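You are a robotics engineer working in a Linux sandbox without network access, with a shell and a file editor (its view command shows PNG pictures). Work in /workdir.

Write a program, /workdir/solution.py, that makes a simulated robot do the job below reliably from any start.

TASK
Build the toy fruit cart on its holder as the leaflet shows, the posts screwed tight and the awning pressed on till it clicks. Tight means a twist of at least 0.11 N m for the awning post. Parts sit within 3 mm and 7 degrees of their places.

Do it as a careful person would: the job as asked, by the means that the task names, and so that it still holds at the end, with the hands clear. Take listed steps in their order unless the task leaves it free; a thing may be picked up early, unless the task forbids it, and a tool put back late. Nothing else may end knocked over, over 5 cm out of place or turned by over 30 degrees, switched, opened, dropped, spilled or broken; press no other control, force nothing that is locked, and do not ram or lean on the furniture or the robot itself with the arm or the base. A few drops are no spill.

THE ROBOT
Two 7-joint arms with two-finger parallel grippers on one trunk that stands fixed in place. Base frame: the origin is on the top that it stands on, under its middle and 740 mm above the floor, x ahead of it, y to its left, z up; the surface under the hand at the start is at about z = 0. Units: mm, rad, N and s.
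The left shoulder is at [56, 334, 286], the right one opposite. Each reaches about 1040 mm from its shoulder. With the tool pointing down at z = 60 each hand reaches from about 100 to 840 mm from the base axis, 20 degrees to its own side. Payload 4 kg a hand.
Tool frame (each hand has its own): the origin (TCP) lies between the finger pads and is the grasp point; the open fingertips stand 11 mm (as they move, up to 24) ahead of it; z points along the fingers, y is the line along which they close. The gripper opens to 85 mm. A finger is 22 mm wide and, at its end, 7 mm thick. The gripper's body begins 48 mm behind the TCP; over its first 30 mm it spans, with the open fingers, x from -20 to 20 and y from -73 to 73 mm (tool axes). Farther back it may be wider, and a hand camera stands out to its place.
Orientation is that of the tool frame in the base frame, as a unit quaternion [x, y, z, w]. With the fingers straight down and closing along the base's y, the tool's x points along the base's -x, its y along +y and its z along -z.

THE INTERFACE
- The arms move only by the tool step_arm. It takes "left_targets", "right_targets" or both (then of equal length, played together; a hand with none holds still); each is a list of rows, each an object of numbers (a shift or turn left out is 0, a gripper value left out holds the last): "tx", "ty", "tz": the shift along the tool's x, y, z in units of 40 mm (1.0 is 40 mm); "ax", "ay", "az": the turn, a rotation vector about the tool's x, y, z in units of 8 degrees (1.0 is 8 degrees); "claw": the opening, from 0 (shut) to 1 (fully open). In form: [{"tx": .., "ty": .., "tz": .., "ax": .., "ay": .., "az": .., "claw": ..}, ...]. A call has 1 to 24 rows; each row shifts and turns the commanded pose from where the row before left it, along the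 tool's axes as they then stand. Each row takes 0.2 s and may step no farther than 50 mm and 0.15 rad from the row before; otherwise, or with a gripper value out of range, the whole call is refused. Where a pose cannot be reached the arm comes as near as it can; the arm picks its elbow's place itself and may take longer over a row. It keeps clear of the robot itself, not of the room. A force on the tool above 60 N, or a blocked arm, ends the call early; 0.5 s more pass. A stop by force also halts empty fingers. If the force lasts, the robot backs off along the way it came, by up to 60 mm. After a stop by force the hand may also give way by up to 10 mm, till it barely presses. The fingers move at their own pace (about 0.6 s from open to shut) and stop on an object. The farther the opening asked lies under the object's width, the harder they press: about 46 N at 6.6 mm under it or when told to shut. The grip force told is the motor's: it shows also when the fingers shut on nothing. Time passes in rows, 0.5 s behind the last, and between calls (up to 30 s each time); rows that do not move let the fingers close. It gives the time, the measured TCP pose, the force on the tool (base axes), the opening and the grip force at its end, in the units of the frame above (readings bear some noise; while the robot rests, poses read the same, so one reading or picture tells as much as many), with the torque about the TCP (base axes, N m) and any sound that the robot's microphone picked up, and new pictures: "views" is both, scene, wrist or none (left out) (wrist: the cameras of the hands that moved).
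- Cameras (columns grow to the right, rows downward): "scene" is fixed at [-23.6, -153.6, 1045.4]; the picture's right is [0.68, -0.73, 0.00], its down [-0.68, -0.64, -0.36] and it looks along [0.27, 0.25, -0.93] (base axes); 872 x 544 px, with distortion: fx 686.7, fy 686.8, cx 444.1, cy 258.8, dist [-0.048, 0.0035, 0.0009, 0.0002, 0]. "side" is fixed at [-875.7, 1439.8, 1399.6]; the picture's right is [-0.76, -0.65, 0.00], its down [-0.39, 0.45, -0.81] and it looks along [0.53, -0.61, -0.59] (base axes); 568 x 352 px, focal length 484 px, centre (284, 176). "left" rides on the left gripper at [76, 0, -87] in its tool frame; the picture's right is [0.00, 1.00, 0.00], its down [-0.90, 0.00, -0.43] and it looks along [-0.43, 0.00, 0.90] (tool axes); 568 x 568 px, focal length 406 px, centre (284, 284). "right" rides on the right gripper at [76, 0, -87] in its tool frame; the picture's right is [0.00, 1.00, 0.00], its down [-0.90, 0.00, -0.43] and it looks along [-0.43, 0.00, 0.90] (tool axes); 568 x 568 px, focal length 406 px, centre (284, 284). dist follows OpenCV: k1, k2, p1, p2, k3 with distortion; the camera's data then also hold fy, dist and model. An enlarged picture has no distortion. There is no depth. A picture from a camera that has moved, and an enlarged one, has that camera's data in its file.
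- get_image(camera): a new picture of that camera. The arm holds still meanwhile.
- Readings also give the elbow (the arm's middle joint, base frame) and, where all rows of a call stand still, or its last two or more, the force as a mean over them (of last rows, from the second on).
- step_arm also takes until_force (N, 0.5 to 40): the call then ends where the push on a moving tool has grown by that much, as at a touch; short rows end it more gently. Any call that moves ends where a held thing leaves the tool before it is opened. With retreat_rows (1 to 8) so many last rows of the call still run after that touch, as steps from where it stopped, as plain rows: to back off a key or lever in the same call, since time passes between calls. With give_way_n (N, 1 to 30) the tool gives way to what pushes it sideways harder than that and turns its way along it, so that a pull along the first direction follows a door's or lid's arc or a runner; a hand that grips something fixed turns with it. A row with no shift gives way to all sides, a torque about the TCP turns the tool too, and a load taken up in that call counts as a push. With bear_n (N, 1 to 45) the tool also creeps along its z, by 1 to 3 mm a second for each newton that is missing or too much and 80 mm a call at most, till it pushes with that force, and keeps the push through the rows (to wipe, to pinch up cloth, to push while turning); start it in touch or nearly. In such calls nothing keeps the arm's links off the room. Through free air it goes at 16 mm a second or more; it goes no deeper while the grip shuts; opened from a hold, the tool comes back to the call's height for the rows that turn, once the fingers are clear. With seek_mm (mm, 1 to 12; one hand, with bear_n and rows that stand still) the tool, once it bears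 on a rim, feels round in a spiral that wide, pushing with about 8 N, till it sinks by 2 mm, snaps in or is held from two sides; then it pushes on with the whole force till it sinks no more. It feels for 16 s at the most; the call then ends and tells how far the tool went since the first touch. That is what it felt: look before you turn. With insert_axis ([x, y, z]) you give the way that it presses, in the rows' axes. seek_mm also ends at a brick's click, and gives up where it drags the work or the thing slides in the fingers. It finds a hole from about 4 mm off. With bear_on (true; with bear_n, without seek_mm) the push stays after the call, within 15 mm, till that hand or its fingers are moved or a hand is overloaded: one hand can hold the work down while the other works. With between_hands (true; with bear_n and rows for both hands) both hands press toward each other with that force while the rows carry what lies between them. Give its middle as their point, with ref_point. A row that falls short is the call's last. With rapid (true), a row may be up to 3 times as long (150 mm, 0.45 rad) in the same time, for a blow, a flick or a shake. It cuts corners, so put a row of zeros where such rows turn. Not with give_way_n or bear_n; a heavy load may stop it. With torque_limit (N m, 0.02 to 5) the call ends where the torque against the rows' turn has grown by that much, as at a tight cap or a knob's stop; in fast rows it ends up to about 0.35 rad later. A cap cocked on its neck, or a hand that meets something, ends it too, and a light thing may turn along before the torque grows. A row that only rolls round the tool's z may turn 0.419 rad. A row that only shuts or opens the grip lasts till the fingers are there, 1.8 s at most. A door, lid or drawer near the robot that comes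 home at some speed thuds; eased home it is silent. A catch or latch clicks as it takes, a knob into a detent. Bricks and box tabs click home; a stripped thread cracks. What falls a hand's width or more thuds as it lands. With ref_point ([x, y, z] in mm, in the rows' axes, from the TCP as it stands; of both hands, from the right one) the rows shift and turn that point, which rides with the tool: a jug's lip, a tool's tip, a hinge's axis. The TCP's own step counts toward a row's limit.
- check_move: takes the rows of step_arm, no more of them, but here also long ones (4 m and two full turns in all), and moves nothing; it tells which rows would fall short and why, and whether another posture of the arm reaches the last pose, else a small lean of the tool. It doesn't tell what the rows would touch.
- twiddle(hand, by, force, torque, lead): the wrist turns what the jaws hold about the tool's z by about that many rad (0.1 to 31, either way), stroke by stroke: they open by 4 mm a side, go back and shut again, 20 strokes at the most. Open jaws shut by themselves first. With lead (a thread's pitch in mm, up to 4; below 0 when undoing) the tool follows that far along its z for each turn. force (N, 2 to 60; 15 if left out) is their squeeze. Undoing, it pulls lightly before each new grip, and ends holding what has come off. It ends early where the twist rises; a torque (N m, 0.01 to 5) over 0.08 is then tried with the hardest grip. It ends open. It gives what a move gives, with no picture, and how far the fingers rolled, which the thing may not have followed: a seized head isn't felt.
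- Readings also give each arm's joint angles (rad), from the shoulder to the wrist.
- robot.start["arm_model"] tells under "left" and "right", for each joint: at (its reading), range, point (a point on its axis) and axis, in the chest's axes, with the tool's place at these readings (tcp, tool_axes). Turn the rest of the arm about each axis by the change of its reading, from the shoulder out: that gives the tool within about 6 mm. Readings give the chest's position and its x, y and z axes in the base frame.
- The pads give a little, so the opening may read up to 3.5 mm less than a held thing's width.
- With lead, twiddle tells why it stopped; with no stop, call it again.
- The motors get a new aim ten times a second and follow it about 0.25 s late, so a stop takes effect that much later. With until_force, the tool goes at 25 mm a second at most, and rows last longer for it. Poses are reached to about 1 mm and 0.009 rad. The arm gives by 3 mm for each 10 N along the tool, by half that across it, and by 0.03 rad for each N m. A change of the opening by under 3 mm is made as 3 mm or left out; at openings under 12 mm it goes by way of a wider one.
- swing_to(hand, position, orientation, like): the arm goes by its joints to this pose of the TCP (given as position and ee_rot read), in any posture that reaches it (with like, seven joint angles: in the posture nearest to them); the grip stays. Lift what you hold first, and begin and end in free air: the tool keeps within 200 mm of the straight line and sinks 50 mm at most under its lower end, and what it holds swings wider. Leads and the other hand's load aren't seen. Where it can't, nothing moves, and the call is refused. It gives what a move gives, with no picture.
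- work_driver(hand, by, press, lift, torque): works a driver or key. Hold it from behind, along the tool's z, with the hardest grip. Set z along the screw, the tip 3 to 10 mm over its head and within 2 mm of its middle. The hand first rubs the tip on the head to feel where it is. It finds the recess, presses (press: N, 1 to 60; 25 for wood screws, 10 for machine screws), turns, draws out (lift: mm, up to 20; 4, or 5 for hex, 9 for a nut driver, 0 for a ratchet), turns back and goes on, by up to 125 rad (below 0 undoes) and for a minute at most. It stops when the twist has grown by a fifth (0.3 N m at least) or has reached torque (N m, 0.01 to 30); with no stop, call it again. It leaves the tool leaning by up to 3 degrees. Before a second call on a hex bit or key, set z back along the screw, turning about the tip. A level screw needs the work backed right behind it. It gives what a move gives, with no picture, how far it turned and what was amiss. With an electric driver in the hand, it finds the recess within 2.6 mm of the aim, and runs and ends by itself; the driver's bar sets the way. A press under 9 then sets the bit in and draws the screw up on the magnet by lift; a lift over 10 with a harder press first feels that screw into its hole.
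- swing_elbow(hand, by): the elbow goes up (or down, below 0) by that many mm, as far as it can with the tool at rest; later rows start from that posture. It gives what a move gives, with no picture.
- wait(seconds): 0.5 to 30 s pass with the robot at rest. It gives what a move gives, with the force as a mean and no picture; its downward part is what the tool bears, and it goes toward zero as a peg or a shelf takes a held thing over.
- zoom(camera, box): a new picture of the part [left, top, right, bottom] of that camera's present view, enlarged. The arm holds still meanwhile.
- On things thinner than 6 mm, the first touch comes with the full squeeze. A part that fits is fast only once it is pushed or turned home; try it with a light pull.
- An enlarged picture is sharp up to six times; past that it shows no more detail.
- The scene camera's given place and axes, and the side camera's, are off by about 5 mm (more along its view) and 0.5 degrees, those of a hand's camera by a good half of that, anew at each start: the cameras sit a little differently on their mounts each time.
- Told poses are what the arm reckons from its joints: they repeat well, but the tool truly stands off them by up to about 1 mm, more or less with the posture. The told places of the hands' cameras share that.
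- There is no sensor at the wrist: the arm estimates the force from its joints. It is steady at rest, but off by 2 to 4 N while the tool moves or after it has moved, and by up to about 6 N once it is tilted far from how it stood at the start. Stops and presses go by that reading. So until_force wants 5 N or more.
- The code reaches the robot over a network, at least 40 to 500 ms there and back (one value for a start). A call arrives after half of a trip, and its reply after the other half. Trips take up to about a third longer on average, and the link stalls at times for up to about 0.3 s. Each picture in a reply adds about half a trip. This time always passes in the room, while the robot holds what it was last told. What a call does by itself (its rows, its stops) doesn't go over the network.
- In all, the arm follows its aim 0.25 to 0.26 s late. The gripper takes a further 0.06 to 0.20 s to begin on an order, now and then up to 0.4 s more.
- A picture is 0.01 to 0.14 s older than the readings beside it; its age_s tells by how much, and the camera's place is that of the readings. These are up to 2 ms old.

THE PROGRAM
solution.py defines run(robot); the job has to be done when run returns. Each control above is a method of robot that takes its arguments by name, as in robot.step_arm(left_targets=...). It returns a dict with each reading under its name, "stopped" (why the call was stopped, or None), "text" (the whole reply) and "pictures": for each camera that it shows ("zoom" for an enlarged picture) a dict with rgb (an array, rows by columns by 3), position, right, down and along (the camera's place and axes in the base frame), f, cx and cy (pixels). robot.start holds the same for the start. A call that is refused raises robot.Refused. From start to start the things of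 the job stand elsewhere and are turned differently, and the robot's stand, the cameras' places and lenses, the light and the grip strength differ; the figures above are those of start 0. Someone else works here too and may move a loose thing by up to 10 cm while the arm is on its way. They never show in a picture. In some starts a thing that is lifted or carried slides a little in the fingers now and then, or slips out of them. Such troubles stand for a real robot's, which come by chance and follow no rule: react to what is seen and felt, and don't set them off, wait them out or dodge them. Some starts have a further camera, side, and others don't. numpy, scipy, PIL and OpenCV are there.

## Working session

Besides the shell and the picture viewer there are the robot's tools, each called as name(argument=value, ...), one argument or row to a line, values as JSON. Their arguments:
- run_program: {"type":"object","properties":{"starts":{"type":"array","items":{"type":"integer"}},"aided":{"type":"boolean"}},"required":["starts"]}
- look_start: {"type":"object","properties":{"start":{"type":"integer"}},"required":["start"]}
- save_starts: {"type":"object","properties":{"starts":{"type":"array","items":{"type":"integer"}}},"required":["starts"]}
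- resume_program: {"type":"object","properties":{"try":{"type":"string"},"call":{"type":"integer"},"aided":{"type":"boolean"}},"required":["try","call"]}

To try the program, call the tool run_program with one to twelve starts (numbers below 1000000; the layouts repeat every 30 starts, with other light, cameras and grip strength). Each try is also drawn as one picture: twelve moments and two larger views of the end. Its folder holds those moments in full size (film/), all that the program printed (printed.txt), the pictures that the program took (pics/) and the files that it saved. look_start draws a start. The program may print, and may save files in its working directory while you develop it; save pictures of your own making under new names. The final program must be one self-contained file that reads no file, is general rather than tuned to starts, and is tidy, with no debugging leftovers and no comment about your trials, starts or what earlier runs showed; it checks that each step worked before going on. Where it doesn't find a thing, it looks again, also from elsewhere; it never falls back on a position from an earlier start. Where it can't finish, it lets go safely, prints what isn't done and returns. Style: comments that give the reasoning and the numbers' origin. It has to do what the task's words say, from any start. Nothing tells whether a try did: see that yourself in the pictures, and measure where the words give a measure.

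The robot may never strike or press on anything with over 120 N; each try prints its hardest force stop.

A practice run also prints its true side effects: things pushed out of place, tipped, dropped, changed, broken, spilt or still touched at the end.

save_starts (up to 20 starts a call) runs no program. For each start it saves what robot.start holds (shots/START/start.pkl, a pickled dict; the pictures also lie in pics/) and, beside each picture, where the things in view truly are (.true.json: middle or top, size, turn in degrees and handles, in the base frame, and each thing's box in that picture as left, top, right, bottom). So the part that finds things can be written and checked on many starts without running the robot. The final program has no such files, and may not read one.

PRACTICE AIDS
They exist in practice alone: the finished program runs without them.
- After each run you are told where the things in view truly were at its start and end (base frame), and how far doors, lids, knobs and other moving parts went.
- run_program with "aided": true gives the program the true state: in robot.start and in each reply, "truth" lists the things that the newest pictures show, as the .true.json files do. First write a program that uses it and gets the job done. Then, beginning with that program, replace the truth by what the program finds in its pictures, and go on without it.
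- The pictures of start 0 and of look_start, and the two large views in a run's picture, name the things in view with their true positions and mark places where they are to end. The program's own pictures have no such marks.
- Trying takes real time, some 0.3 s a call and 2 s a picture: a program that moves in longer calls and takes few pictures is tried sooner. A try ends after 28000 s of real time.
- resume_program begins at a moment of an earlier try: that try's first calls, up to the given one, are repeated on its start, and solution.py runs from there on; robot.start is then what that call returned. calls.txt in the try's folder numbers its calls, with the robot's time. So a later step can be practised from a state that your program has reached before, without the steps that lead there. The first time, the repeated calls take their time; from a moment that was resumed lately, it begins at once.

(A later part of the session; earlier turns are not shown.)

```bash
cd /workdir && cat src/e_world.py src/f_plan.py
```

```text
# ---------------------------------------------------------------- what is where

# The things to find, in the order of the search: how many there are, and after how many degrees each looks the same.
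# Large and plain things come first, as they hide or mimic the others.
INVENTORY = {"awning": (1, 180), "chassis": (1, 180), "wheels": (2, 180), "post": (2, 15), "handle": (1, 360),
             "purple": (1, 180), "orange": (1, 180), "green": (1, 180), "deck": (1, 180), "holder": (1, 180),
             "sign": (1, 180), "carton": (1, 180), "wheel rest": (1, 180), "sign rest": (1, 180)}
SCENERY = ("carton", "sign rest", "wheel rest")

# Turns about the upright after which a thing looks nearly the same, but would not fit.
NEAR_TWINS = {"chassis": 180, "purple": 90, "orange": 90, "green": 90}


def standing(name):
    """The pose of a thing that stands the right way up at the origin; the sign stands in its rest."""
    return lifted(resting(SHAPES[name]), 4 * (name == "sign"))


class Thing:
    def __init__(self, name, pose):
        self.name, self.shape, self.pose = name, SHAPES[name], pose
        self.step = None        # the number of the leaflet's step, once it is fitted
        self.lost = False       # it is not where `pose` says, though probably near
        self.failures = []      # the holds that came to nothing where it now lies
        self.laid_at = []       # where it was put down before; if it has to move on, that spot was no good
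        self.nudges = 0         # how often it was pushed back into line on the cart

    @property
    def middle(self):
        return carry(self.pose, self.shape.middle)

    @property
    def top(self):
        return carry(self.pose, self.shape.corners)[:, 2].max()

    @property
    def on_cart(self):
        return self.step is not None

    def put(self, pose):
        """Round things look the same when rolled. Their frames are kept so that one of their grips lies level."""
        if self.name == "wheels" and abs(pose[2, 1]) < 0.9:
            pose = pose @ turn(y=math.degrees(math.atan2(pose[2, 0], pose[2, 2])))
        if self.name == "post" and tilt(pose) > 3:
            pose = pose @ turn(z=math.degrees(math.atan2(pose[2, 1], pose[2, 0])))
        self.pose, self.lost = pose, False


class World:
    def __init__(self, arms):
        self.things, self.walls = [], []
        self.low, self.high = np.array([-100.0, -750.0]), np.array([800.0, 750.0])      # the table's corners
        self.columns = {arm: shift(*arm.shoulder[:2]) for arm in arms}

    def named(self, name):
        return [thing for thing in self.things if thing.name == name]

    def seen(self, *without):
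        """(shape, pose) of what may show in a picture."""
        return ([(thing.shape, thing.pose) for thing in self.things if thing not in without and not thing.lost]
                + [(MAST, np.eye(4))] + [(COLUMN, pose) for pose in self.columns.values()])

    def obstacles(self, arm, *without):
        guards = [(COLUMN_GUARD, pose) for pose in self.columns.values()]
        parked = [(PARKED_ARM, pose) for other, pose in self.columns.items() if other is not arm]
        return self.seen(arm.held, *without) + guards + parked + self.walls

    def on_table(self, points, margin=0.0):
        return np.all((points[..., :2] > self.low + margin) & (points[..., :2] < self.high - margin), axis=-1)

    def find_table(self, views):
        """The table is the largest patch of its brown. Walls may stand right at its far edge and its ends."""
        xs, ys = np.arange(-300, 1100, 10), np.arange(-1000, 1000, 10)
        points = np.stack(np.meshgrid(xs, ys, [0.0], indexing="ij"), -1)[:, :, 0]
        brown = np.max([view.sample(view.grid_shares @ colours_of("wood") * view.free(()), view.project(points) / 3)
                        for view in views], 0)
        brown = cv2.morphologyEx((brown > 0.6).astype(np.uint8), cv2.MORPH_OPEN, np.ones((3, 3)))
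        _, labels = cv2.connectedComponents(brown)
        top = labels == np.bincount(labels[brown > 0]).argmax()
        xs, ys = xs[top.sum(1) > 0.2 * top.sum(1).max()], ys[top.sum(0) > 0.2 * top.sum(0).max()]
        self.fence(np.array([xs[0], ys[0]], float), np.array([xs[-1], ys[-1]], float))
        self.find_leaflet(views, points, brown)

    def fence(self, low, high):
        """Notes the table's corners, and takes walls to stand along its three far sides."""
        self.low, self.high = low, high
        (x0, y0), (x1, y1), up = low, high, (0, 1200)
        self.walls = [(Shape(Solid(points, "print"), spacing=400), np.eye(4))
                      for points in (block((x1, x1 + 300), (y0, y1), up), block((x0, x1), (y0 - 300, y0), up),
                                     block((x0, x1), (y1, y1 + 300), up))]

    def find_leaflet(self, views, points, brown):
        """The leaflet is as pale as the walls. But it is a notch in the table's brown, which fringes its foot."""
        probes = np.array(list(product(range(-255, 256, 30), range(-141, 0, 30), [0])))
        under = (np.abs(probes[:, 0]) < 210) & (probes[:, 1] > -96)
        spots, options = points[self.on_table(points, 60) & (brown == 0)], []
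        for yaw in range(0, 360, 5):
            cells = (spots[:, None] + carry(turn(z=yaw), probes) - points[0, 0]) / 10 + 0.5
            wood = View.sample(brown.astype(np.float32), cells[..., 1::-1])
            worth = wood[:, ~under].mean(1) - 2 * wood[:, under].mean(1)
            options.append((worth.max(), shift(*spots[worth.argmax()]) @ turn(z=yaw)))
        pose = max(options, key=lambda option: option[0])[1]
        fit = measure(SHAPES["leaflet"], pose, views, (), (20, 20, 0.01, 0.01, 0.01, 3), (35, 12, 8))
        self.things.append(Thing("leaflet", fit.pose))

    def look_for(self, name, views, count=1, without=(), near=None):
        """Poses at which the views show such a thing standing, the best first. What is known already is left out."""
        shape, others = SHAPES[name], self.seen(*without)
        slack = max(10, shape.radius / 6)

        def allowed(points):
            close = near is None or norm(points[..., :2] - near[:2], axis=-1) < 150 + shape.radius
            return self.on_table(points) & close

        found = []
        search = Search(shape, standing(name), views, [view.free(others) for view in views])
        yaws = np.arange(0, INVENTORY[name][1], 15)
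        for pose, ratings in search.best(allowed, count + 3, yaws, max(5, shape.radius / 9)):
            view = views[np.argmax(ratings / [view.mm_per_pixel(pose[:3, 3]) for view in views])]
            fit = measure(shape, pose, [view], others, (slack, slack, 0.1, 0.02, 0.02, 8), (1.8 * slack, 4, 2))
            found.append((np.sort(ratings)[-2:].mean() + fit.share, fit.pose))
        poses = []
        for worth, pose in sorted(found, key=lambda entry: -entry[0]):
            if worth > 0.8 and all(norm((pose - other)[:2, 3]) > 20 for other in poses):
                poses.append(pose)
        return poses[:count]

    def tumbled(self, thing, views):
        """A search for a thing that fell. The walls are known too, or they would pass for a pale part."""
        return Tumbled(thing.shape, views, self.seen(thing) + self.walls)

    def take_stock(self, views):
        """Looks for all that is not known yet. Returns the names of the kit's parts that are still missing."""
        for name, (count, _) in INVENTORY.items():
            missing = count - len(self.named(name))
            for pose in self.look_for(name, views, missing) if missing else ():
                # The carton is nearly the table's colour, and must not be imagined where something else stands.
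                if name != "carton" or clearance([(SHAPES[name], pose)], self.seen()) > -5:
                    self.things.append(Thing(name, pose))
        return [name for name, (count, _) in INVENTORY.items() if name not in SCENERY and len(self.named(name)) < count]
# ---------------------------------------------------------------- the leaflet's steps

class Step(NamedTuple):
    name: str
    place: np.ndarray   # in the cart's frame, which is that of the chassis
    entry: float        # how far above its place the part first meets the cart
    guides: tuple       # the parts that it goes into, and is aimed by
    aside: float        # how far to the side the part has to be held for these to show
    skirt: float = 0.0  # how far its rim hangs below the face that meets the cart


ON_HOLDER = shift(z=16)
STEPS = [Step("chassis", np.eye(4), 10, ("holder",), 65),
         Step("wheels", shift(-50, 0, 14), 10, ("chassis",), 0),
         Step("wheels", shift(50, 0, 14), 10, ("chassis",), 0),
         Step("handle", shift(-80, 0, 4.5), 36.5, ("chassis",), 35),
         Step("deck", shift(z=21), 20, ("chassis",), 70),
         Step("post", shift(-80, 0, 26), 15, ("chassis", "deck"), 35),
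         Step("post", shift(80, 0, 26), 15, ("chassis", "deck"), 35),
         Step("purple", shift(-44, 0, 26), 5, ("deck",), 55),
         Step("orange", shift(0, 0, 26), 5, ("deck",), 55),
         Step("green", shift(44, 0, 26), 5, ("deck",), 55),
         Step("awning", shift(z=111), 10, ("post",), 90, 14.3),
         Step("sign", shift(z=133), 14, ("awning",), 30)]

# These are turned or pressed home, along the tool's own axis. Till then they rest up to so far above their
# seats: a post on the start of its thread, the awning on its catch. Let go any higher, a post may topple.
FASTENED = {"post": 8.5, "awning": 7.0}
LIDS = ("deck", "awning")       # these shut the earlier parts in

# Turns about the upright that leave a part as it is, where these are not 0 and 180 degrees.
SYMMETRY = {"chassis": (0,), "handle": (0,), "post": range(0, 360, 30)}

# The parts that keep some play across the cart. For each: the spot at which it is pushed, its half width there,
# and how far that spot goes for each mm that the part's middle does (the handle swings about its eye).
PLAY = {"wheels": ((0, 0, 0), 41.3, 1.0), "handle": ((-64, 0, 5.6), 22, 64 / 33)}

# The room that the finished cart takes up, down to the table.
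CART_ZONE = Shape(Solid(block((-75, 75), 41, (-15, 60))), Solid(block((-158, 122), 29, (-15, 60))))


@lru_cache(maxsize=None)
def guide_shape(names):
    """These parts of the cart as one shape in the cart's frame."""
    members = [(SHAPES[step.name], step.place) for step in STEPS if step.name in names]
    return joined(members or [(SHAPES["holder"], inv(ON_HOLDER))])


# ---------------------------------------------------------------- ways to hold the parts

class Grip(NamedTuple):
    centre: tuple       # between the faces that the pads press on, in the part's frame
    depth: float        # how far the fingertips reach beyond that
    yaw: float          # at 0 the fingers close along the part's y
    width: float
    cost: float = 0.0
    steady: bool = True     # enough to fit the part with; else it serves only to move it
    roll: float = 0.0       # at 90 the fingers close along the part's z

    @property
    def frame(self):
        return shift(*self.centre) @ turn(z=self.yaw) @ turn(x=self.roll)


# The fingertips stay above the wheels that flank the deck.
PUNNET_GRIPS = [Grip((0, 0, 12.5), 0, 0, 44), Grip((0, 0, 12.5), 2.5, 90, 40, 10, False)]

# A wheel set is best held by one wheel, as its rest flanks the sleeve. The sign is held by its
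# ends, so that it faces the camera.
GRIPS = {"chassis": [Grip((x, 0, 12), 5, 0, 58, abs(x)) for x in (0, -12, 12, -30, 30)],
         "wheels": [Grip((0, s * 36, 0), -9.5, 0, 10.2) for s in BOTH] + [Grip((0, 0, 0), 6.5, 90, 12, 10)]
         + [Grip((0, s * 36, 0), 9, 90, 50, 30) for s in BOTH],
         "handle": [Grip((x, 0, 5.6), 2.6, 0, 11, abs(x + 35)) for x in (-35, -27)]
         + [Grip((-64, 0, 5.6), 2.6, 0, 44, 25, False), Grip((0, 0, 7.4), 4.4, 0, 21.8, 35, False)],
         "deck": [Grip((x, 0, 2.1), 1.9, 0, 58, abs(x)) for x in (0, -10, 10, -25, 25, -45, 45)]
         + [Grip((x, 0, 2.1), 1.9, 0, 58, 75, False) for x in (-75, 75)],
         "post": [Grip((0, 0, 84), 12, yaw, 16) for yaw in range(0, 180, 30)]
         + [Grip((0, 0, z), depth, 0, 16, 15, False) for z in (60, 35) for depth in (12, 4)]
         + [Grip((0, 0, 8), 6, 0, 21.6, 40, False)],
         "purple": PUNNET_GRIPS, "orange": PUNNET_GRIPS, "green": PUNNET_GRIPS,
         "awning": [Grip((x, 0, 27.6), 4.6, 0, 19.8, abs(x)) for x in (0, -18, 18)],
         "sign": [Grip((0, 0, 25), 7, 90, 57.6), Grip((0, 0, 0), 7, 90, 30, 20, False)]
         + [Grip((x, 0, 20.5), 7, 0, 41.1, 10 + abs(x), False, 90) for x in (0, -10, 10)]}

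# Besides upright, the ways in which a part that fell over can be laid on the table.
ON_A_SIDE = [turn(x=90), turn(x=-90), turn(y=90), turn(y=-90)]
LYING = {"post": [turn(y=-90)], "sign": ON_A_SIDE[:2], "wheels": ON_A_SIDE[:2],
         "purple": ON_A_SIDE, "orange": ON_A_SIDE, "green": ON_A_SIDE}
HEAD_DOWN = {name: [turn(x=180)] for name in ("purple", "orange", "green")}

SLANT = 51          # degrees that the hand may lean: a part on its side is righted from +45 to -45
LEANS = [s * lean for lean in (8, 16, 24, 32, 40, 45, 49) for s in BOTH] + [0]
RELEASE = 4.0       # mm that the fingers open to let go: the cart leaves little room


class Hold(NamedTuple):
    """One way to take a thing."""
    arm: Arm
    grip: Grip
    flip: float         # 0 or 180: on which side the camera is
    lean: float         # about the fingers' closing line
    pitch: float        # the same, by as much as the part has fallen over
    opening: float

    def tool(self, pose):
        """The tool's pose for a thing at this pose.

        A leaning pad (22 wide) is raised so that its corner goes no lower on the thing, nor into the table.
        On a part that lies flat only that corner bites, and so it is brought over the grip's centre."""
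        grip, lean = self.grip, math.radians(self.lean)
        flat = tilt(pose) > 30 and carry(pose, grip.centre)[2] < 12
        tips = (pose @ grip.frame @ turn(y=self.pitch) @ shift(z=11 * abs(math.sin(lean)) - grip.depth)
                @ turn(z=self.flip) @ DOWN @ shift(8 * math.sin(2 * lean) * flat) @ turn(y=self.lean))
        lowest = tips[2, 3] - 11 * abs(tips[2, 0]) - (grip.width / 2 + 7) * abs(tips[2, 1])
        return lifted(tips, max(0.0, 0.2 - lowest)) @ shift(z=-tip_reach(grip.width))

    def look_height(self, thing, pose):
        """How far above the grasp the fingertips are 25 mm over the thing."""
        tips = carry(self.tool(pose), (0, 0, tip_reach(self.grip.width)))[2]
        return carry(pose, thing.shape.corners)[:, 2].max() + 25 - tips


def off_the_table(tool, opening):
    return bottom(HAND_BODY, tool) >= 10 and bottom(finger_shape(round(opening)), tool) >= -0.5


class Planner:
    """Chooses holds and paths that keep the hand clear of all that the world knows of."""

    def __init__(self, world, arms):
        self.world, self.arms = world, arms

    def reaches(self, arm, *poses):
        """Are the poses in reach? Behind a leaning hand the forearm (100 mm thick) is as low as the leaflet's top."""
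        def clear(forearm):
            return forearm is not None and all(leaflet.shape.gap(carry(inv(leaflet.pose), forearm), 70) > 60
                                               for leaflet in self.world.named("leaflet"))

        return all(clear(arm.forearm(pose)) for pose in poses)

    def room(self, arm, tool, opening, obstacles, heights):
        """The hand's least clearance at these heights above the tool's pose."""
        least = 12.0
        for height in heights:
            pose = lifted(tool, height)
            if not (self.reaches(arm, pose) and off_the_table(pose, opening)):
                return -np.inf
            least = clearance([(finger_shape(round(opening)), pose), (HAND_BODY, pose)], obstacles, least)
            if least < 0:
                break
        return least

    def holds(self, thing, pose, busy):
        """All holds in reach with their costs, the cheapest first: upright, and by the arm that is out already."""
        options = []
        for arm, grip, flip, lean in product(self.arms, GRIPS[thing.name], (0, 180), LEANS):
            up = (pose @ grip.frame)[2]
            pitch = math.degrees(math.atan2(up[0], up[2]))
            hold = Hold(arm, grip, flip, lean, pitch if abs(pitch) > 30 else 0, 0)
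            tool = hold.tool(pose)
            slant = tilt(tool @ DOWN)
            angles = arm.posture(tool) if slant < SLANT and abs(tool[2, 1]) < 0.5 else None
            if angles is not None and all(old[:4] != hold[:4] for old in thing.failures):
                cost = grip.cost + 0.6 * (abs(lean) + slant) + 40 * max(0.0, 1.0 - angles[3]) + 8 * (arm is not busy)
                for old in thing.failures:
                    cost += 10 * ((old.arm is arm) + (old.grip == grip) + (old[:3] == hold[:3]))
                options += [(cost + extra, hold._replace(opening=max(grip.width + spare, 14)))
                            for spare, extra in ((14, 0), (8, 8))]
        return sorted(options, key=lambda option: option[0])

    def room_to_take(self, thing, pose, hold):
        tool, top = hold.tool(pose), hold.look_height(thing, pose)
        own = self.room(hold.arm, tool, hold.opening, [(thing.shape, pose)], (0, top / 4))
        if own < 0:
            return own
        return self.room(hold.arm, tool, hold.opening, self.world.obstacles(hold.arm, thing), (0, top / 2, top))

    def goal_for(self, thing, hold, grip, step, cart):
        """The turn of the part on its place with which it can be fitted as it sits in the tool, or None."""
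        if tilt(grip @ DOWN) > (12 if thing.name in FASTENED else SLANT):
            return None
        obstacles, best = self.world.obstacles(hold.arm, thing), (np.inf, None)
        for yaw in SYMMETRY.get(thing.name, (0, 180)):
            pose = cart @ step.place @ turn(z=yaw) @ inv(grip)
            # The camera looks towards the tool's -x: the middle of the cart should lie that way.
            cost = (inv(pose) @ cart)[0, 3] + 0.05 * abs(hold.arm.polar(pose)[5] - 180)
            heights = 0, step.entry, step.entry + 45
            if cost < best[0] and self.room(hold.arm, pose, hold.grip.width + RELEASE, obstacles, heights) > -1:
                best = cost, turn(z=yaw)
        return best[1]

    def best_hold(self, thing, pose, busy, suits, limit=np.inf):
        """(cost, hold) of the cheapest hold under the limit that has room and for which suits(hold, grip) is true."""
        best = limit, None
        for cost, hold in self.holds(thing, pose, busy):
            if cost >= best[0]:
                break
            room = self.room_to_take(thing, pose, hold)
            cost += 5 * max(0.0, 7 - room)
            if room > 1 and cost < best[0] and suits(hold, inv(hold.tool(pose)) @ pose):
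                best = cost, hold
        return best

    def drag(self, thing):
        """(arm, tool pose, move) with which the shut fingers, set on a thing, draw it into the open; or None."""
        others = self.world.seen(thing) + self.world.walls

        def gap(move):
            return clearance([(thing.shape, move @ thing.pose)], others, 60)

        now = gap(shift())
        ways = [way for way in (carry(turn(z=bearing), (1, 0, 0)) for bearing in range(0, 360, 20))
                if gap(shift(*70 * way)) > now + 10 and all(gap(shift(*mm * way)) > now - 1 for mm in (5, 15, 30, 50))]
        moves = sorted((shift(*70 * way) for way in ways), key=gap, reverse=True)[:5]
        # Spots on its upper side, from the middle outward: drawn from there it turns least.
        eye = thing.middle + (0, 0, 1e4)
        rays = unit(np.array(sorted(product(range(-40, 41, 8), range(-40, 41, 8), [-1e4]), key=norm)))
        far = cast_all([(thing.shape, thing.pose)], eye, rays, -2)[0]
        spots = [eye + ray * (length - 2) for ray, length in zip(rays, far) if moves and length < np.inf]
        for lean, spot, yaw, arm in product((0, 20, -20, 40, -40), spots, range(0, 360, 30), self.arms):
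            tool = over(*spot, yaw) @ turn(y=lean) @ shift(11 * np.sign(lean), 0, -tip_reach(0))
            obstacles = self.world.obstacles(arm, thing)
            if self.room(arm, tool, 0, obstacles, (0, 12, 25)) > 3:
                for move in moves:
                    if all(self.room(arm, pose, 0, obstacles, (0, 25)) > 3 for pose in arm.arc(tool, move @ tool)):
                        return arm, tool, move
        return None

    def route(self, arm, goal, opening):
        """Poses that lead up, round the arm's base and down to the goal with room to spare, or None."""
        obstacles = self.world.obstacles(arm)

        def lowest(pose):
            return min(bottom(*part) for part in arm.parts(pose, opening))

        def room(pose):
            # The table counts too: the tool dips on its way from one lean to another.
            return clearance(arm.parts(pose, opening), obstacles, min(20, lowest(pose)))

        def porch(pose):
            """A pose near this one from which the hand can rise freely.

            The mast and the arms' bases overhang the table, and a wrist that leans far soon reaches its stop."""
            need = min(5, room(pose) - 2)
            tcp, lean = pose[:3, 3], unit(np.cross(pose[:3, 2], (0, 0, -1))) * tilt(pose @ DOWN)
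            sidesteps = [(0, 0)] + list(product((20, 45, 80), range(0, 360, 45)))
            for ease, (reach, bearing) in product((0, 0.5, 1), sidesteps):
                out = (shift(*tcp + carry(turn(z=bearing), (reach, 0, 0.4 * reach + 80 * ease)))
                       @ turn(*ease * lean) @ shift(*-tcp) @ pose)
                steps, shaft = arm.arc(pose, out), [arm.raised(out, z) for z in np.arange(out[2, 3] + 30, 400, 40)]
                if (self.reaches(arm, *steps, *shaft) and all(room(step) > 12 for step in shaft)
                        and all(room(step) > need for step in steps)):
                    return out
            return pose

        def cruise(start, end):
            # A load goes as low as it can, where a slip does least harm. An empty hand goes over the height of a post.
            floor = 0 if distance(start, end)[0] < 100 else 40 if arm.held else 130
            least = max(pose[2, 3] + floor - lowest(pose) for pose in (start, end))
            usual = least if arm.held and floor else max(least, start[2, 3], end[2, 3])
            levels = np.r_[np.arange(usual, least, -30), np.arange(usual, 440, 15)]
            ends = room(start) - 2, room(end) - 2
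            for margin, z in product((15, 6), sorted(levels, key=lambda z: abs(z - usual))):
                corners = [start, arm.raised(start, z), arm.raised(end, z), end]
                legs = [arm.arc(a, b) for a, b in zip(corners, corners[1:])]
                needs = min(margin, ends[0]), margin, min(margin, ends[1])
                if (self.reaches(arm, *legs[1]) and room(corners[1]) > margin
                        and all(room(pose) > need for leg, need in zip(legs, needs) for pose in leg)):
                    return corners
            return None

        def way(start, end):
            corners = cruise(start, end) or cruise(porch(start), porch(end))
            return corners and [start, *corners, end]

        def in_the_open(pose):
            return arm.from_polar(np.r_[arm.polar(arm.ready)[:5], arm.polar(pose)[5]])

        # Where the hand has no room to roll on its way, it goes out into the open for that.
        corners = way(arm.aim, goal)
        if not corners:
            out, back = way(arm.aim, in_the_open(arm.aim)), way(in_the_open(goal), goal)
            if not (out and back):
                return None
            corners = out + back
        # The arm lags behind its aim; a row at rest keeps it from cutting the corner.
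        return [pose for a, b in zip(corners, corners[1:]) if max(distance(a, b)) > 0.5
                for pose in arm.arc(a, b) + [b]] or [goal]
```

```bash
cd /workdir && sed -n 1,345p src/g_job.py
```

```text
# ---------------------------------------------------------------- the job

# How far off a pose may be, as three shifts and three turns.
ON_TABLE = (10, 10, 0.7, 0.7, 0.7, 6)
JUST_SEEN = (2, 2, 1, 1.5, 1.5, 2)
AS_GRASPED = (0.35, 0.5, 0.2, 0.7, 0.4, 1)
SLID = (4, 0.5, 4, 0.7, 5, 0.7)         # the pads fix a part along their closing line, but it can slide between them
FIXED = (1.5, 1.5, 0.7, 0.2, 0.2, 0.5)  # it has not moved, but the arm's own error changes with its posture
ON_HOLDER_PINS = (2.5, 2.5, 0.7, 0.4, 0.8, 2)
ON_CART = (3, 3, 2, 2, 2, 3)

# The share of a thing's outline that has to show for a fit to be believed: on the bare table, and between
# the fingers or on the cart, where shade and glare spoil many edges. A wrong pose gets about 0.15 by chance.
IN_THE_OPEN, CROWDED = 0.5, 0.27

# Where a part that met a rim is tried next, in mm from its aim, along and across the cart.
PECKS = [(0, 0), (0, 0.6), (0, -0.6), (0.7, 0), (-0.7, 0), (0.6, 1.1), (-0.6, -1.1), (-0.6, 1.1), (0.6, -1.1)]

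ADRIFT = 1.5    # mm across the cart; the rest of the task's 3 mm is left for play along it and errors of measuring
PATIENCE = 12   # so many troubles end the job
ROUNDS = 80     # and so do so many attempts at steps: twelve are needed, and a few to clear the way or true up


class Job:
    def __init__(self, robot):
        self.robot = robot
        self.arms = [Arm(robot, "left"), Arm(robot, "right")]
        self.world = World(self.arms)
        self.planner = Planner(self.world, self.arms)
        self.arm = None         # the arm at work; the other one is parked
        self.cart = None        # the cart's frame, as the hand at work last saw it
        self.unsure = False     # something went wrong since the cart was last inspected
        self.inspected = None   # the steps that were still to do then

    # -- getting about

    def park(self):
        """Folds the arm up over its own base, out of the other's way."""
        self.travel(over(320, self.arm.side * 190, 380, self.arm.side * 135))
        self.arm.swing(self.arm.from_polar((-self.arm.side * 12, 170, 660, 0, -60, 180)))
        self.arm = None

    def use(self, arm):
        if arm is not self.arm:
            if self.arm:
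                self.park()
            arm.swing(arm.ready)
            self.arm = arm

    def checked(self, reply):
        """Raises Trouble if the load is gone or the move was cut short."""
        self.check_load(reply)
        if reply["stopped"]:
            raise Trouble(f"a move was stopped: {reply['stopped']}")
        return reply

    def check_load(self, reply):
        arm, thing = self.arm, self.arm.held
        if thing and (arm.opening < 3 or "left the tool" in (reply["stopped"] or "")):
            arm.held, thing.lost = None, True
            raise Trouble(f"the {thing.name} slipped out of the fingers")
        if thing and arm.opening < arm.held_width - 3.5:
            arm.held_width = arm.opening
            raise Trouble(f"the fingers slid to a narrower part of the {thing.name}")

    def travel(self, goal, opening=None, look=False):
        arm = self.arm
        arm.lift_elbow()
        widest = arm.opening if opening is None else max(opening, arm.opening)
        way = self.planner.route(arm, goal, widest)
        if not way:
            raise Trouble("there is no clear way for the hand")
        # The elbow drifts most while the hand leans far, so that such a way is gone piece by piece.
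        while len(way) > 8 and max(tilt(pose @ DOWN) for pose in way) > 30:
            self.checked(arm.play(way[:8], opening))
            arm.lift_elbow(15)
            way = way[8:]
        reply = self.checked(arm.play(way, opening, look))
        if distance(arm.pose, goal)[0] > 8:
            raise Trouble("the arm fell short of its goal")
        return arm.view(reply) if look else None

    def can_look_from(self, pose):
        room = self.planner.room(self.arm, pose, 85, self.world.obstacles(self.arm), (0,))
        return room > 11 and self.planner.route(self.arm, pose, 85)

    def viewpoint(self, spot, z, roll):
        """A pose in reach and clear of things from which the camera looks at about this spot, or None."""
        arm = self.arm
        for inward, lean in product((0, 0.15, 0.3, 0.45), (0, 15)):
            x, y = spot[:2] + inward * (arm.ready[:2, 3] - spot[:2])
            polar = arm.polar(over(x, y, z, 0))
            polar[5] = roll
            # The camera stands 76 mm out and looks 25 degrees inward.
            polar = arm.polar(arm.from_polar(polar) @ shift(0.4 * (z - spot[2]) - 40))
            polar[1], polar[4], polar[5] = np.clip(polar[1], 250, 620), lean * np.sign(400 - polar[1]), roll
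            pose = arm.from_polar(polar)
            if self.can_look_from(pose):
                return pose
        return None

    def look_round(self, spot, z, rolls=(60, 180, 300)):
        """Pictures of a spot from several sides."""
        poses = (self.viewpoint(spot, z, roll) for roll in rolls)
        return [self.travel(pose, 85, look=True) for pose in poses if pose is not None]

    def look_everywhere(self):
        """Yields one spot on the table after another, with pictures of it."""
        for arm in sorted(self.arms, key=lambda arm: arm is not self.arm):
            self.use(arm)
            for x, y in ((300, 60), (450, 150), (450, 400), (200, 450), (120, 150)):
                spot = np.array([x, arm.side * y, 0.0])
                views = self.look_round(spot, 330, (100, 260))
                if views:
                    yield spot, views

    # -- finding things

    def survey(self):
        """Each hand looks ahead, at its far corner, outward, back and inward; then the scene camera has a free view."""
        views = []
        for arm in sorted(self.arms, key=lambda arm: abs(arm.pose[1, 3])):
            arm.rise(390 - arm.pose[2, 3], 35, opening=85)
            self.use(arm)
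            for x, y, yaw in ((290, 200, 0), (420, 300, 40), (330, 200, 90), (330, 170, 180), (380, 270, 270)):
                views.append(self.travel(over(x, arm.side * y, 380, arm.side * yaw), look=True))
            self.park()
        picture = self.robot.get_image(camera="scene")["pictures"]["scene"]
        views.append(View(picture, camera_of(picture)))
        self.world.find_table(views)
        missing, more = self.world.take_stock(views), self.look_everywhere()
        while missing:
            _, views = next(more, (None, None))
            if views is None:
                raise Trouble("not found: " + ", ".join(missing))
            missing = self.world.take_stock(views)

    def calibrate(self):
        """Looks at the holder from three sides, for the camera's true seat and the holder's handle end."""
        arm, holder = self.arm, self.world.named("holder")[0]
        views = []
        for yaw, z in ((90, 250), (90, 140), (180, 170), (270, 140), (270, 250)):
            pose = over(*holder.pose[:2, 3], z, arm.side * yaw) @ shift(0.3 * (z - 100) - 10)
            views.append(self.travel(pose, 85, look=True))
        arm.correction, pose = calibrate(holder.shape, holder.pose, views, self.world.seen(holder))
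        holder.pose = max(pose, pose @ turn(z=180), key=lambda pose: sum(lettering(view, pose) for view in views))
        self.cart = holder.pose @ ON_HOLDER

    def sight(self, thing, view):
        """Measures a loose thing where it was last known. Tells whether it is there."""
        others, z = self.world.seen(thing), thing.pose[2, 3]
        level = min(standing(thing.name)[2, 3], resting(thing.shape)[2, 3], key=lambda level: abs(level - z))
        if tilt(thing.pose) < 5 and abs(z - level) < 3:
            pose = shift(*thing.pose[:2, 3], level) @ turn(z=heading(thing.pose))
            fit = measure(thing.shape, pose, [view], others, ON_TABLE, (18, 3, 1.5, 1))
        else:
            fit = measure(thing.shape, thing.pose, [view], others, JUST_SEEN, (3, 2, 1))
        if thing.name in NEAR_TWINS:
            twin = measure(thing.shape, fit.pose @ turn(z=NEAR_TWINS[thing.name]), [view], others, JUST_SEEN, (2, 1, 1))
            fit = max(fit, twin, key=lambda fit: fit.score)
        if fit.share > IN_THE_OPEN:
            thing.put(fit.pose)
        return fit.share > IN_THE_OPEN

    def find_near(self, thing, spot):
        """Looks for a thing all round a spot, whichever way up it lies. Tells whether it was found."""
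        views = self.look_round(spot * (1, 1, 0), 230)
        others = self.world.seen(thing)
        fits = self.world.tumbled(thing, views).fits(spot, LYING.get(thing.name, [])) if len(views) > 1 else []
        fits.append(measure(thing.shape, thing.pose, views, others, ON_CART, (4, 2, 1)))    # it may not have gone far
        for pose in self.world.look_for(thing.name, views, without=[thing], near=spot) if views else ():
            fits += [measure(thing.shape, pose @ turn(z=yaw), views, others, (3, 3, 2, 3, 3, 5), (4, 2, 1))
                     for yaw in {0, NEAR_TWINS.get(thing.name, 0)}]
        # A flat part's outline also fits upside down, sunk in the table; and an all but hidden pose proves nothing.
        fits = [fit for fit in fits if bottom(thing.shape, fit.pose) > -2.5
                and fit.count > 0.035 * len(views) * len(thing.shape.edges)]
        fit = max(fits, key=lambda fit: fit.score, default=None)
        if fit and fit.share > IN_THE_OPEN:
            thing.put(fit.pose)
            thing.failures = []
        return not thing.lost

    def find_again(self, thing):
        """Looks for a thing that was dropped or moved: first near its last place, then all over the table."""
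        if self.find_near(thing, thing.middle):
            return
        for spot, views in self.look_everywhere():
            spot = self.world.tumbled(thing, views).lump(spot)
            if spot is not None and self.world.on_table(spot) and self.find_near(thing, spot):
                return
        raise Trouble(f"the {thing.name} cannot be found")

    def see_load(self, view):
        """Measures how the part sits in the fingers. Tells whether that worked.

        One picture tells a small thing's distance poorly. So the part is taken to sit about as it was
        grasped, unless its edges fit clearly better where it has slid or swung to between the pads."""
        arm, thing = self.arm, self.arm.held
        others, pads = self.world.seen(thing), arm.pose @ shift(z=tip_reach(arm.held_width) - 6)

        def swung(angle):
            pose = pads @ turn(y=angle) @ inv(pads) @ thing.pose
            return measure(thing.shape, pose, [view], others, SLID, (10, 2, 1, 1), arm.pose)

        firm = measure(thing.shape, thing.pose, [view], others, AS_GRASPED, (3, 2, 1, 1), pads)
        fits = [swung(0)]
        if max(firm.share, fits[0].share) < 0.5:
            fits += [fit for s in BOTH for angle in (12, 25, 40, 55, 70) if (fit := swung(s * angle)).share > 0.6]
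        fit = max(fits, key=lambda fit: fit.score)
        # The sign's printed border mimics its edges; only its true outline counts as proof.
        if fit.score < 1.25 * firm.score or thing.name == "sign" and fit.count < 1.2 * firm.count:
            fit = firm
        if fit.share > CROWDED:
            arm.grip, thing.pose = inv(arm.pose) @ fit.pose, fit.pose
        return fit.share > CROWDED

    def see_cart(self, views, guides):
        """Measures the cart by these of its parts; all that is on it moves along. Tells whether that worked.

        Each fit starts afresh from the holder, which is fixed, so that a poor one does not mislead the next."""
        holder = self.world.named("holder")[0]
        members = [thing for thing in self.world.things if thing.name in guides and (thing.on_cart or thing is holder)]
        level = shift(*holder.pose[:2, 3]) @ turn(z=heading(holder.pose)) @ ON_HOLDER
        fit = measure(guide_shape(guides), level, views, self.world.seen(*members), ON_HOLDER_PINS, (8, 2, 1, 1))
        if fit.share > CROWDED:
            for thing in self.world.things:
                if thing.on_cart:
                    thing.pose = fit.pose @ inv(self.cart) @ thing.pose
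            self.cart = fit.pose
        return fit.share > CROWDED

    def place_of(self, thing, step):
        """The step's place, turned as nearly as may be like the thing."""
        return min((self.cart @ step.place @ turn(z=yaw) for yaw in SYMMETRY.get(thing.name, (0, 180))),
                   key=lambda place: distance(place, thing.pose)[1])

    def in_place(self, thing, step, above=0.0):
        """Is the thing in the step's place, or up to so much above it? The task allows 3 mm and 7 degrees."""
        off = untwist(inv(self.place_of(thing, step)) @ thing.pose)
        off[2] = max(off[2] - above, 0)     # it cannot be lower than its seat, though it may seem so
        off[5] *= thing.name != "post"
        return norm(off[:3]) < 2.7 and norm(off[3:]) < 6.5

    def sits_right(self, thing, step, views):
        """Measures a part that should be in the step's place. Tells whether it is."""
        fit = measure(thing.shape, self.place_of(thing, step), views, self.world.seen(thing), ON_CART, (4, 2, 1))
        thing.put(fit.pose)
        return fit.share > CROWDED and self.in_place(thing, step)

    # -- taking and putting down

    def take(self, thing, hold):
        """Looks and grasps. Returns False if the look calls for a new plan."""
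        self.use(hold.arm)
        arm, planned = hold.arm, thing.pose
        thing.failures.append(hold)
        pose = lifted(hold.tool(planned), hold.look_height(thing, planned))
        if not self.sight(thing, self.travel(pose, hold.opening, look=True)):
            thing.lost = True
            self.find_again(thing)
            return False
        if thing.name == "post":
            thing.pose = thing.pose @ turn(z=heading(inv(thing.pose) @ planned))
        mm, degrees = distance(planned, thing.pose)
        if mm > 15 or degrees > 12 or self.planner.room_to_take(thing, thing.pose, hold) < 1:
            thing.failures.pop()
            return False
        tool, top = hold.tool(thing.pose), hold.look_height(thing, thing.pose)
        self.checked(arm.line(lifted(tool, top - 13)))
        arm.line(tool, 4, until_force=10)
        if arm.pose[2, 3] > tool[2, 3] + 2:
            arm.rise(top)
            raise Trouble(f"the fingers met something on their way to the {thing.name}")
        arm.open_to(0)
        if not -3 < arm.opening - hold.grip.width < 1.5:
            width = arm.opening
            arm.open_to(max(hold.opening, width + 6))
            arm.rise(top)
            raise Trouble(f"the fingers closed to {width:.1f} mm on the {thing.name}")
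        # The pads have centred it between them and squared it up.
        arm.held, arm.held_width, arm.grip = thing, arm.opening, inv(arm.pose) @ thing.pose
        arm.grip[1, 3] = (inv(tool) @ thing.pose)[1, 3]
        return True

    def lift(self):
        """Slowly and straight up, out of whatever the thing stands in."""
        self.checked(self.arm.rise(18, 4))

    def let_go(self, spare):
        """Opens the fingers, draws them up and returns a picture of what they left."""
        arm, thing = self.arm, self.arm.held
        arm.held, thing.failures = None, []
        arm.open_to(max(arm.held_width + spare, 13))
        arm.rise(8, 4)
        return arm.view(arm.rise(max(10, thing.top - arm.pose[2, 3] + 50), 15, look=True))

    def free_spots(self, thing, attitude):
        """Poses of a thing on free table, near both to it and to the cart."""
        obstacles = self.world.seen(thing) + self.world.walls + [(CART_ZONE, self.cart)]
        spots = np.array(list(product(np.arange(120, 520, 30), np.arange(-420, 421, 30), [0])))
        spots = [spot for spot in spots
                 if self.world.on_table(spot, 100) and all(norm(spot - old) > 50 for old in thing.laid_at)]
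        spots.sort(key=lambda spot: norm(spot - thing.middle) + 0.5 * norm(spot - self.cart[:3, 3]))
        places = (shift(*spot) @ turn(z=heading(self.cart) + yaw) @ resting(thing.shape, attitude)
                  for spot in spots for yaw in range(0, 360, 45))
        return (place for place in places if clearance([(thing.shape, place)], obstacles) > 25)

    def spot_for(self, thing, arm, grip, opening, attitudes, step=None):
        """A free spot on which the thing can be set down as it sits in the tool, and then be got on with."""
        def allows(attitude, grip, opening, slant):
            tool = resting(thing.shape, attitude) @ inv(grip)
            return tilt(tool @ DOWN) < slant and off_the_table(tool, opening)

        def promising(place):
            if tilt(place) < 1:
                return step is None or self.direct_hold(thing, place, step, arm, 30)[1]
            better = [turn()] if tilt(place) < 135 else LYING[thing.name]
            return self.planner.best_hold(thing, place, arm, lambda hold, grip: any(
                allows(attitude, grip, hold.opening, SLANT - 4) for attitude in better), 100)[1]

        obstacles = self.world.obstacles(arm, thing)
        for attitude in attitudes:
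            if allows(attitude, grip, opening, SLANT):
                roomy = (place for place in islice(self.free_spots(thing, attitude), 300)
                         if self.planner.room(arm, place @ inv(grip), opening, obstacles, (0, 30, 70)) > 8)
                for place in filter(promising, islice(roomy, 40)):
                    return place
        return None

    def direct_hold(self, thing, pose, step, busy, limit=np.inf):
        """The best hold that serves both to take the thing and to fit it, with its cost."""
        def suits(hold, grip):
            return (hold.grip.steady and not hold.pitch
                    and self.planner.goal_for(thing, hold, grip, step, self.cart) is not None)

        return self.planner.best_hold(thing, pose, busy, suits, limit)

    def lower(self, goal, force=6):
        """Lowers the load till it bears on something. Returns how far it then is above its goal."""
        arm = self.arm
        self.check_load(arm.line(lifted(goal, -2.5) @ inv(arm.grip), 2, until_force=force))
        return arm.held.pose[2, 3] - goal[2, 3]

    def set_down(self, place):
        arm, thing = self.arm, self.arm.held
```

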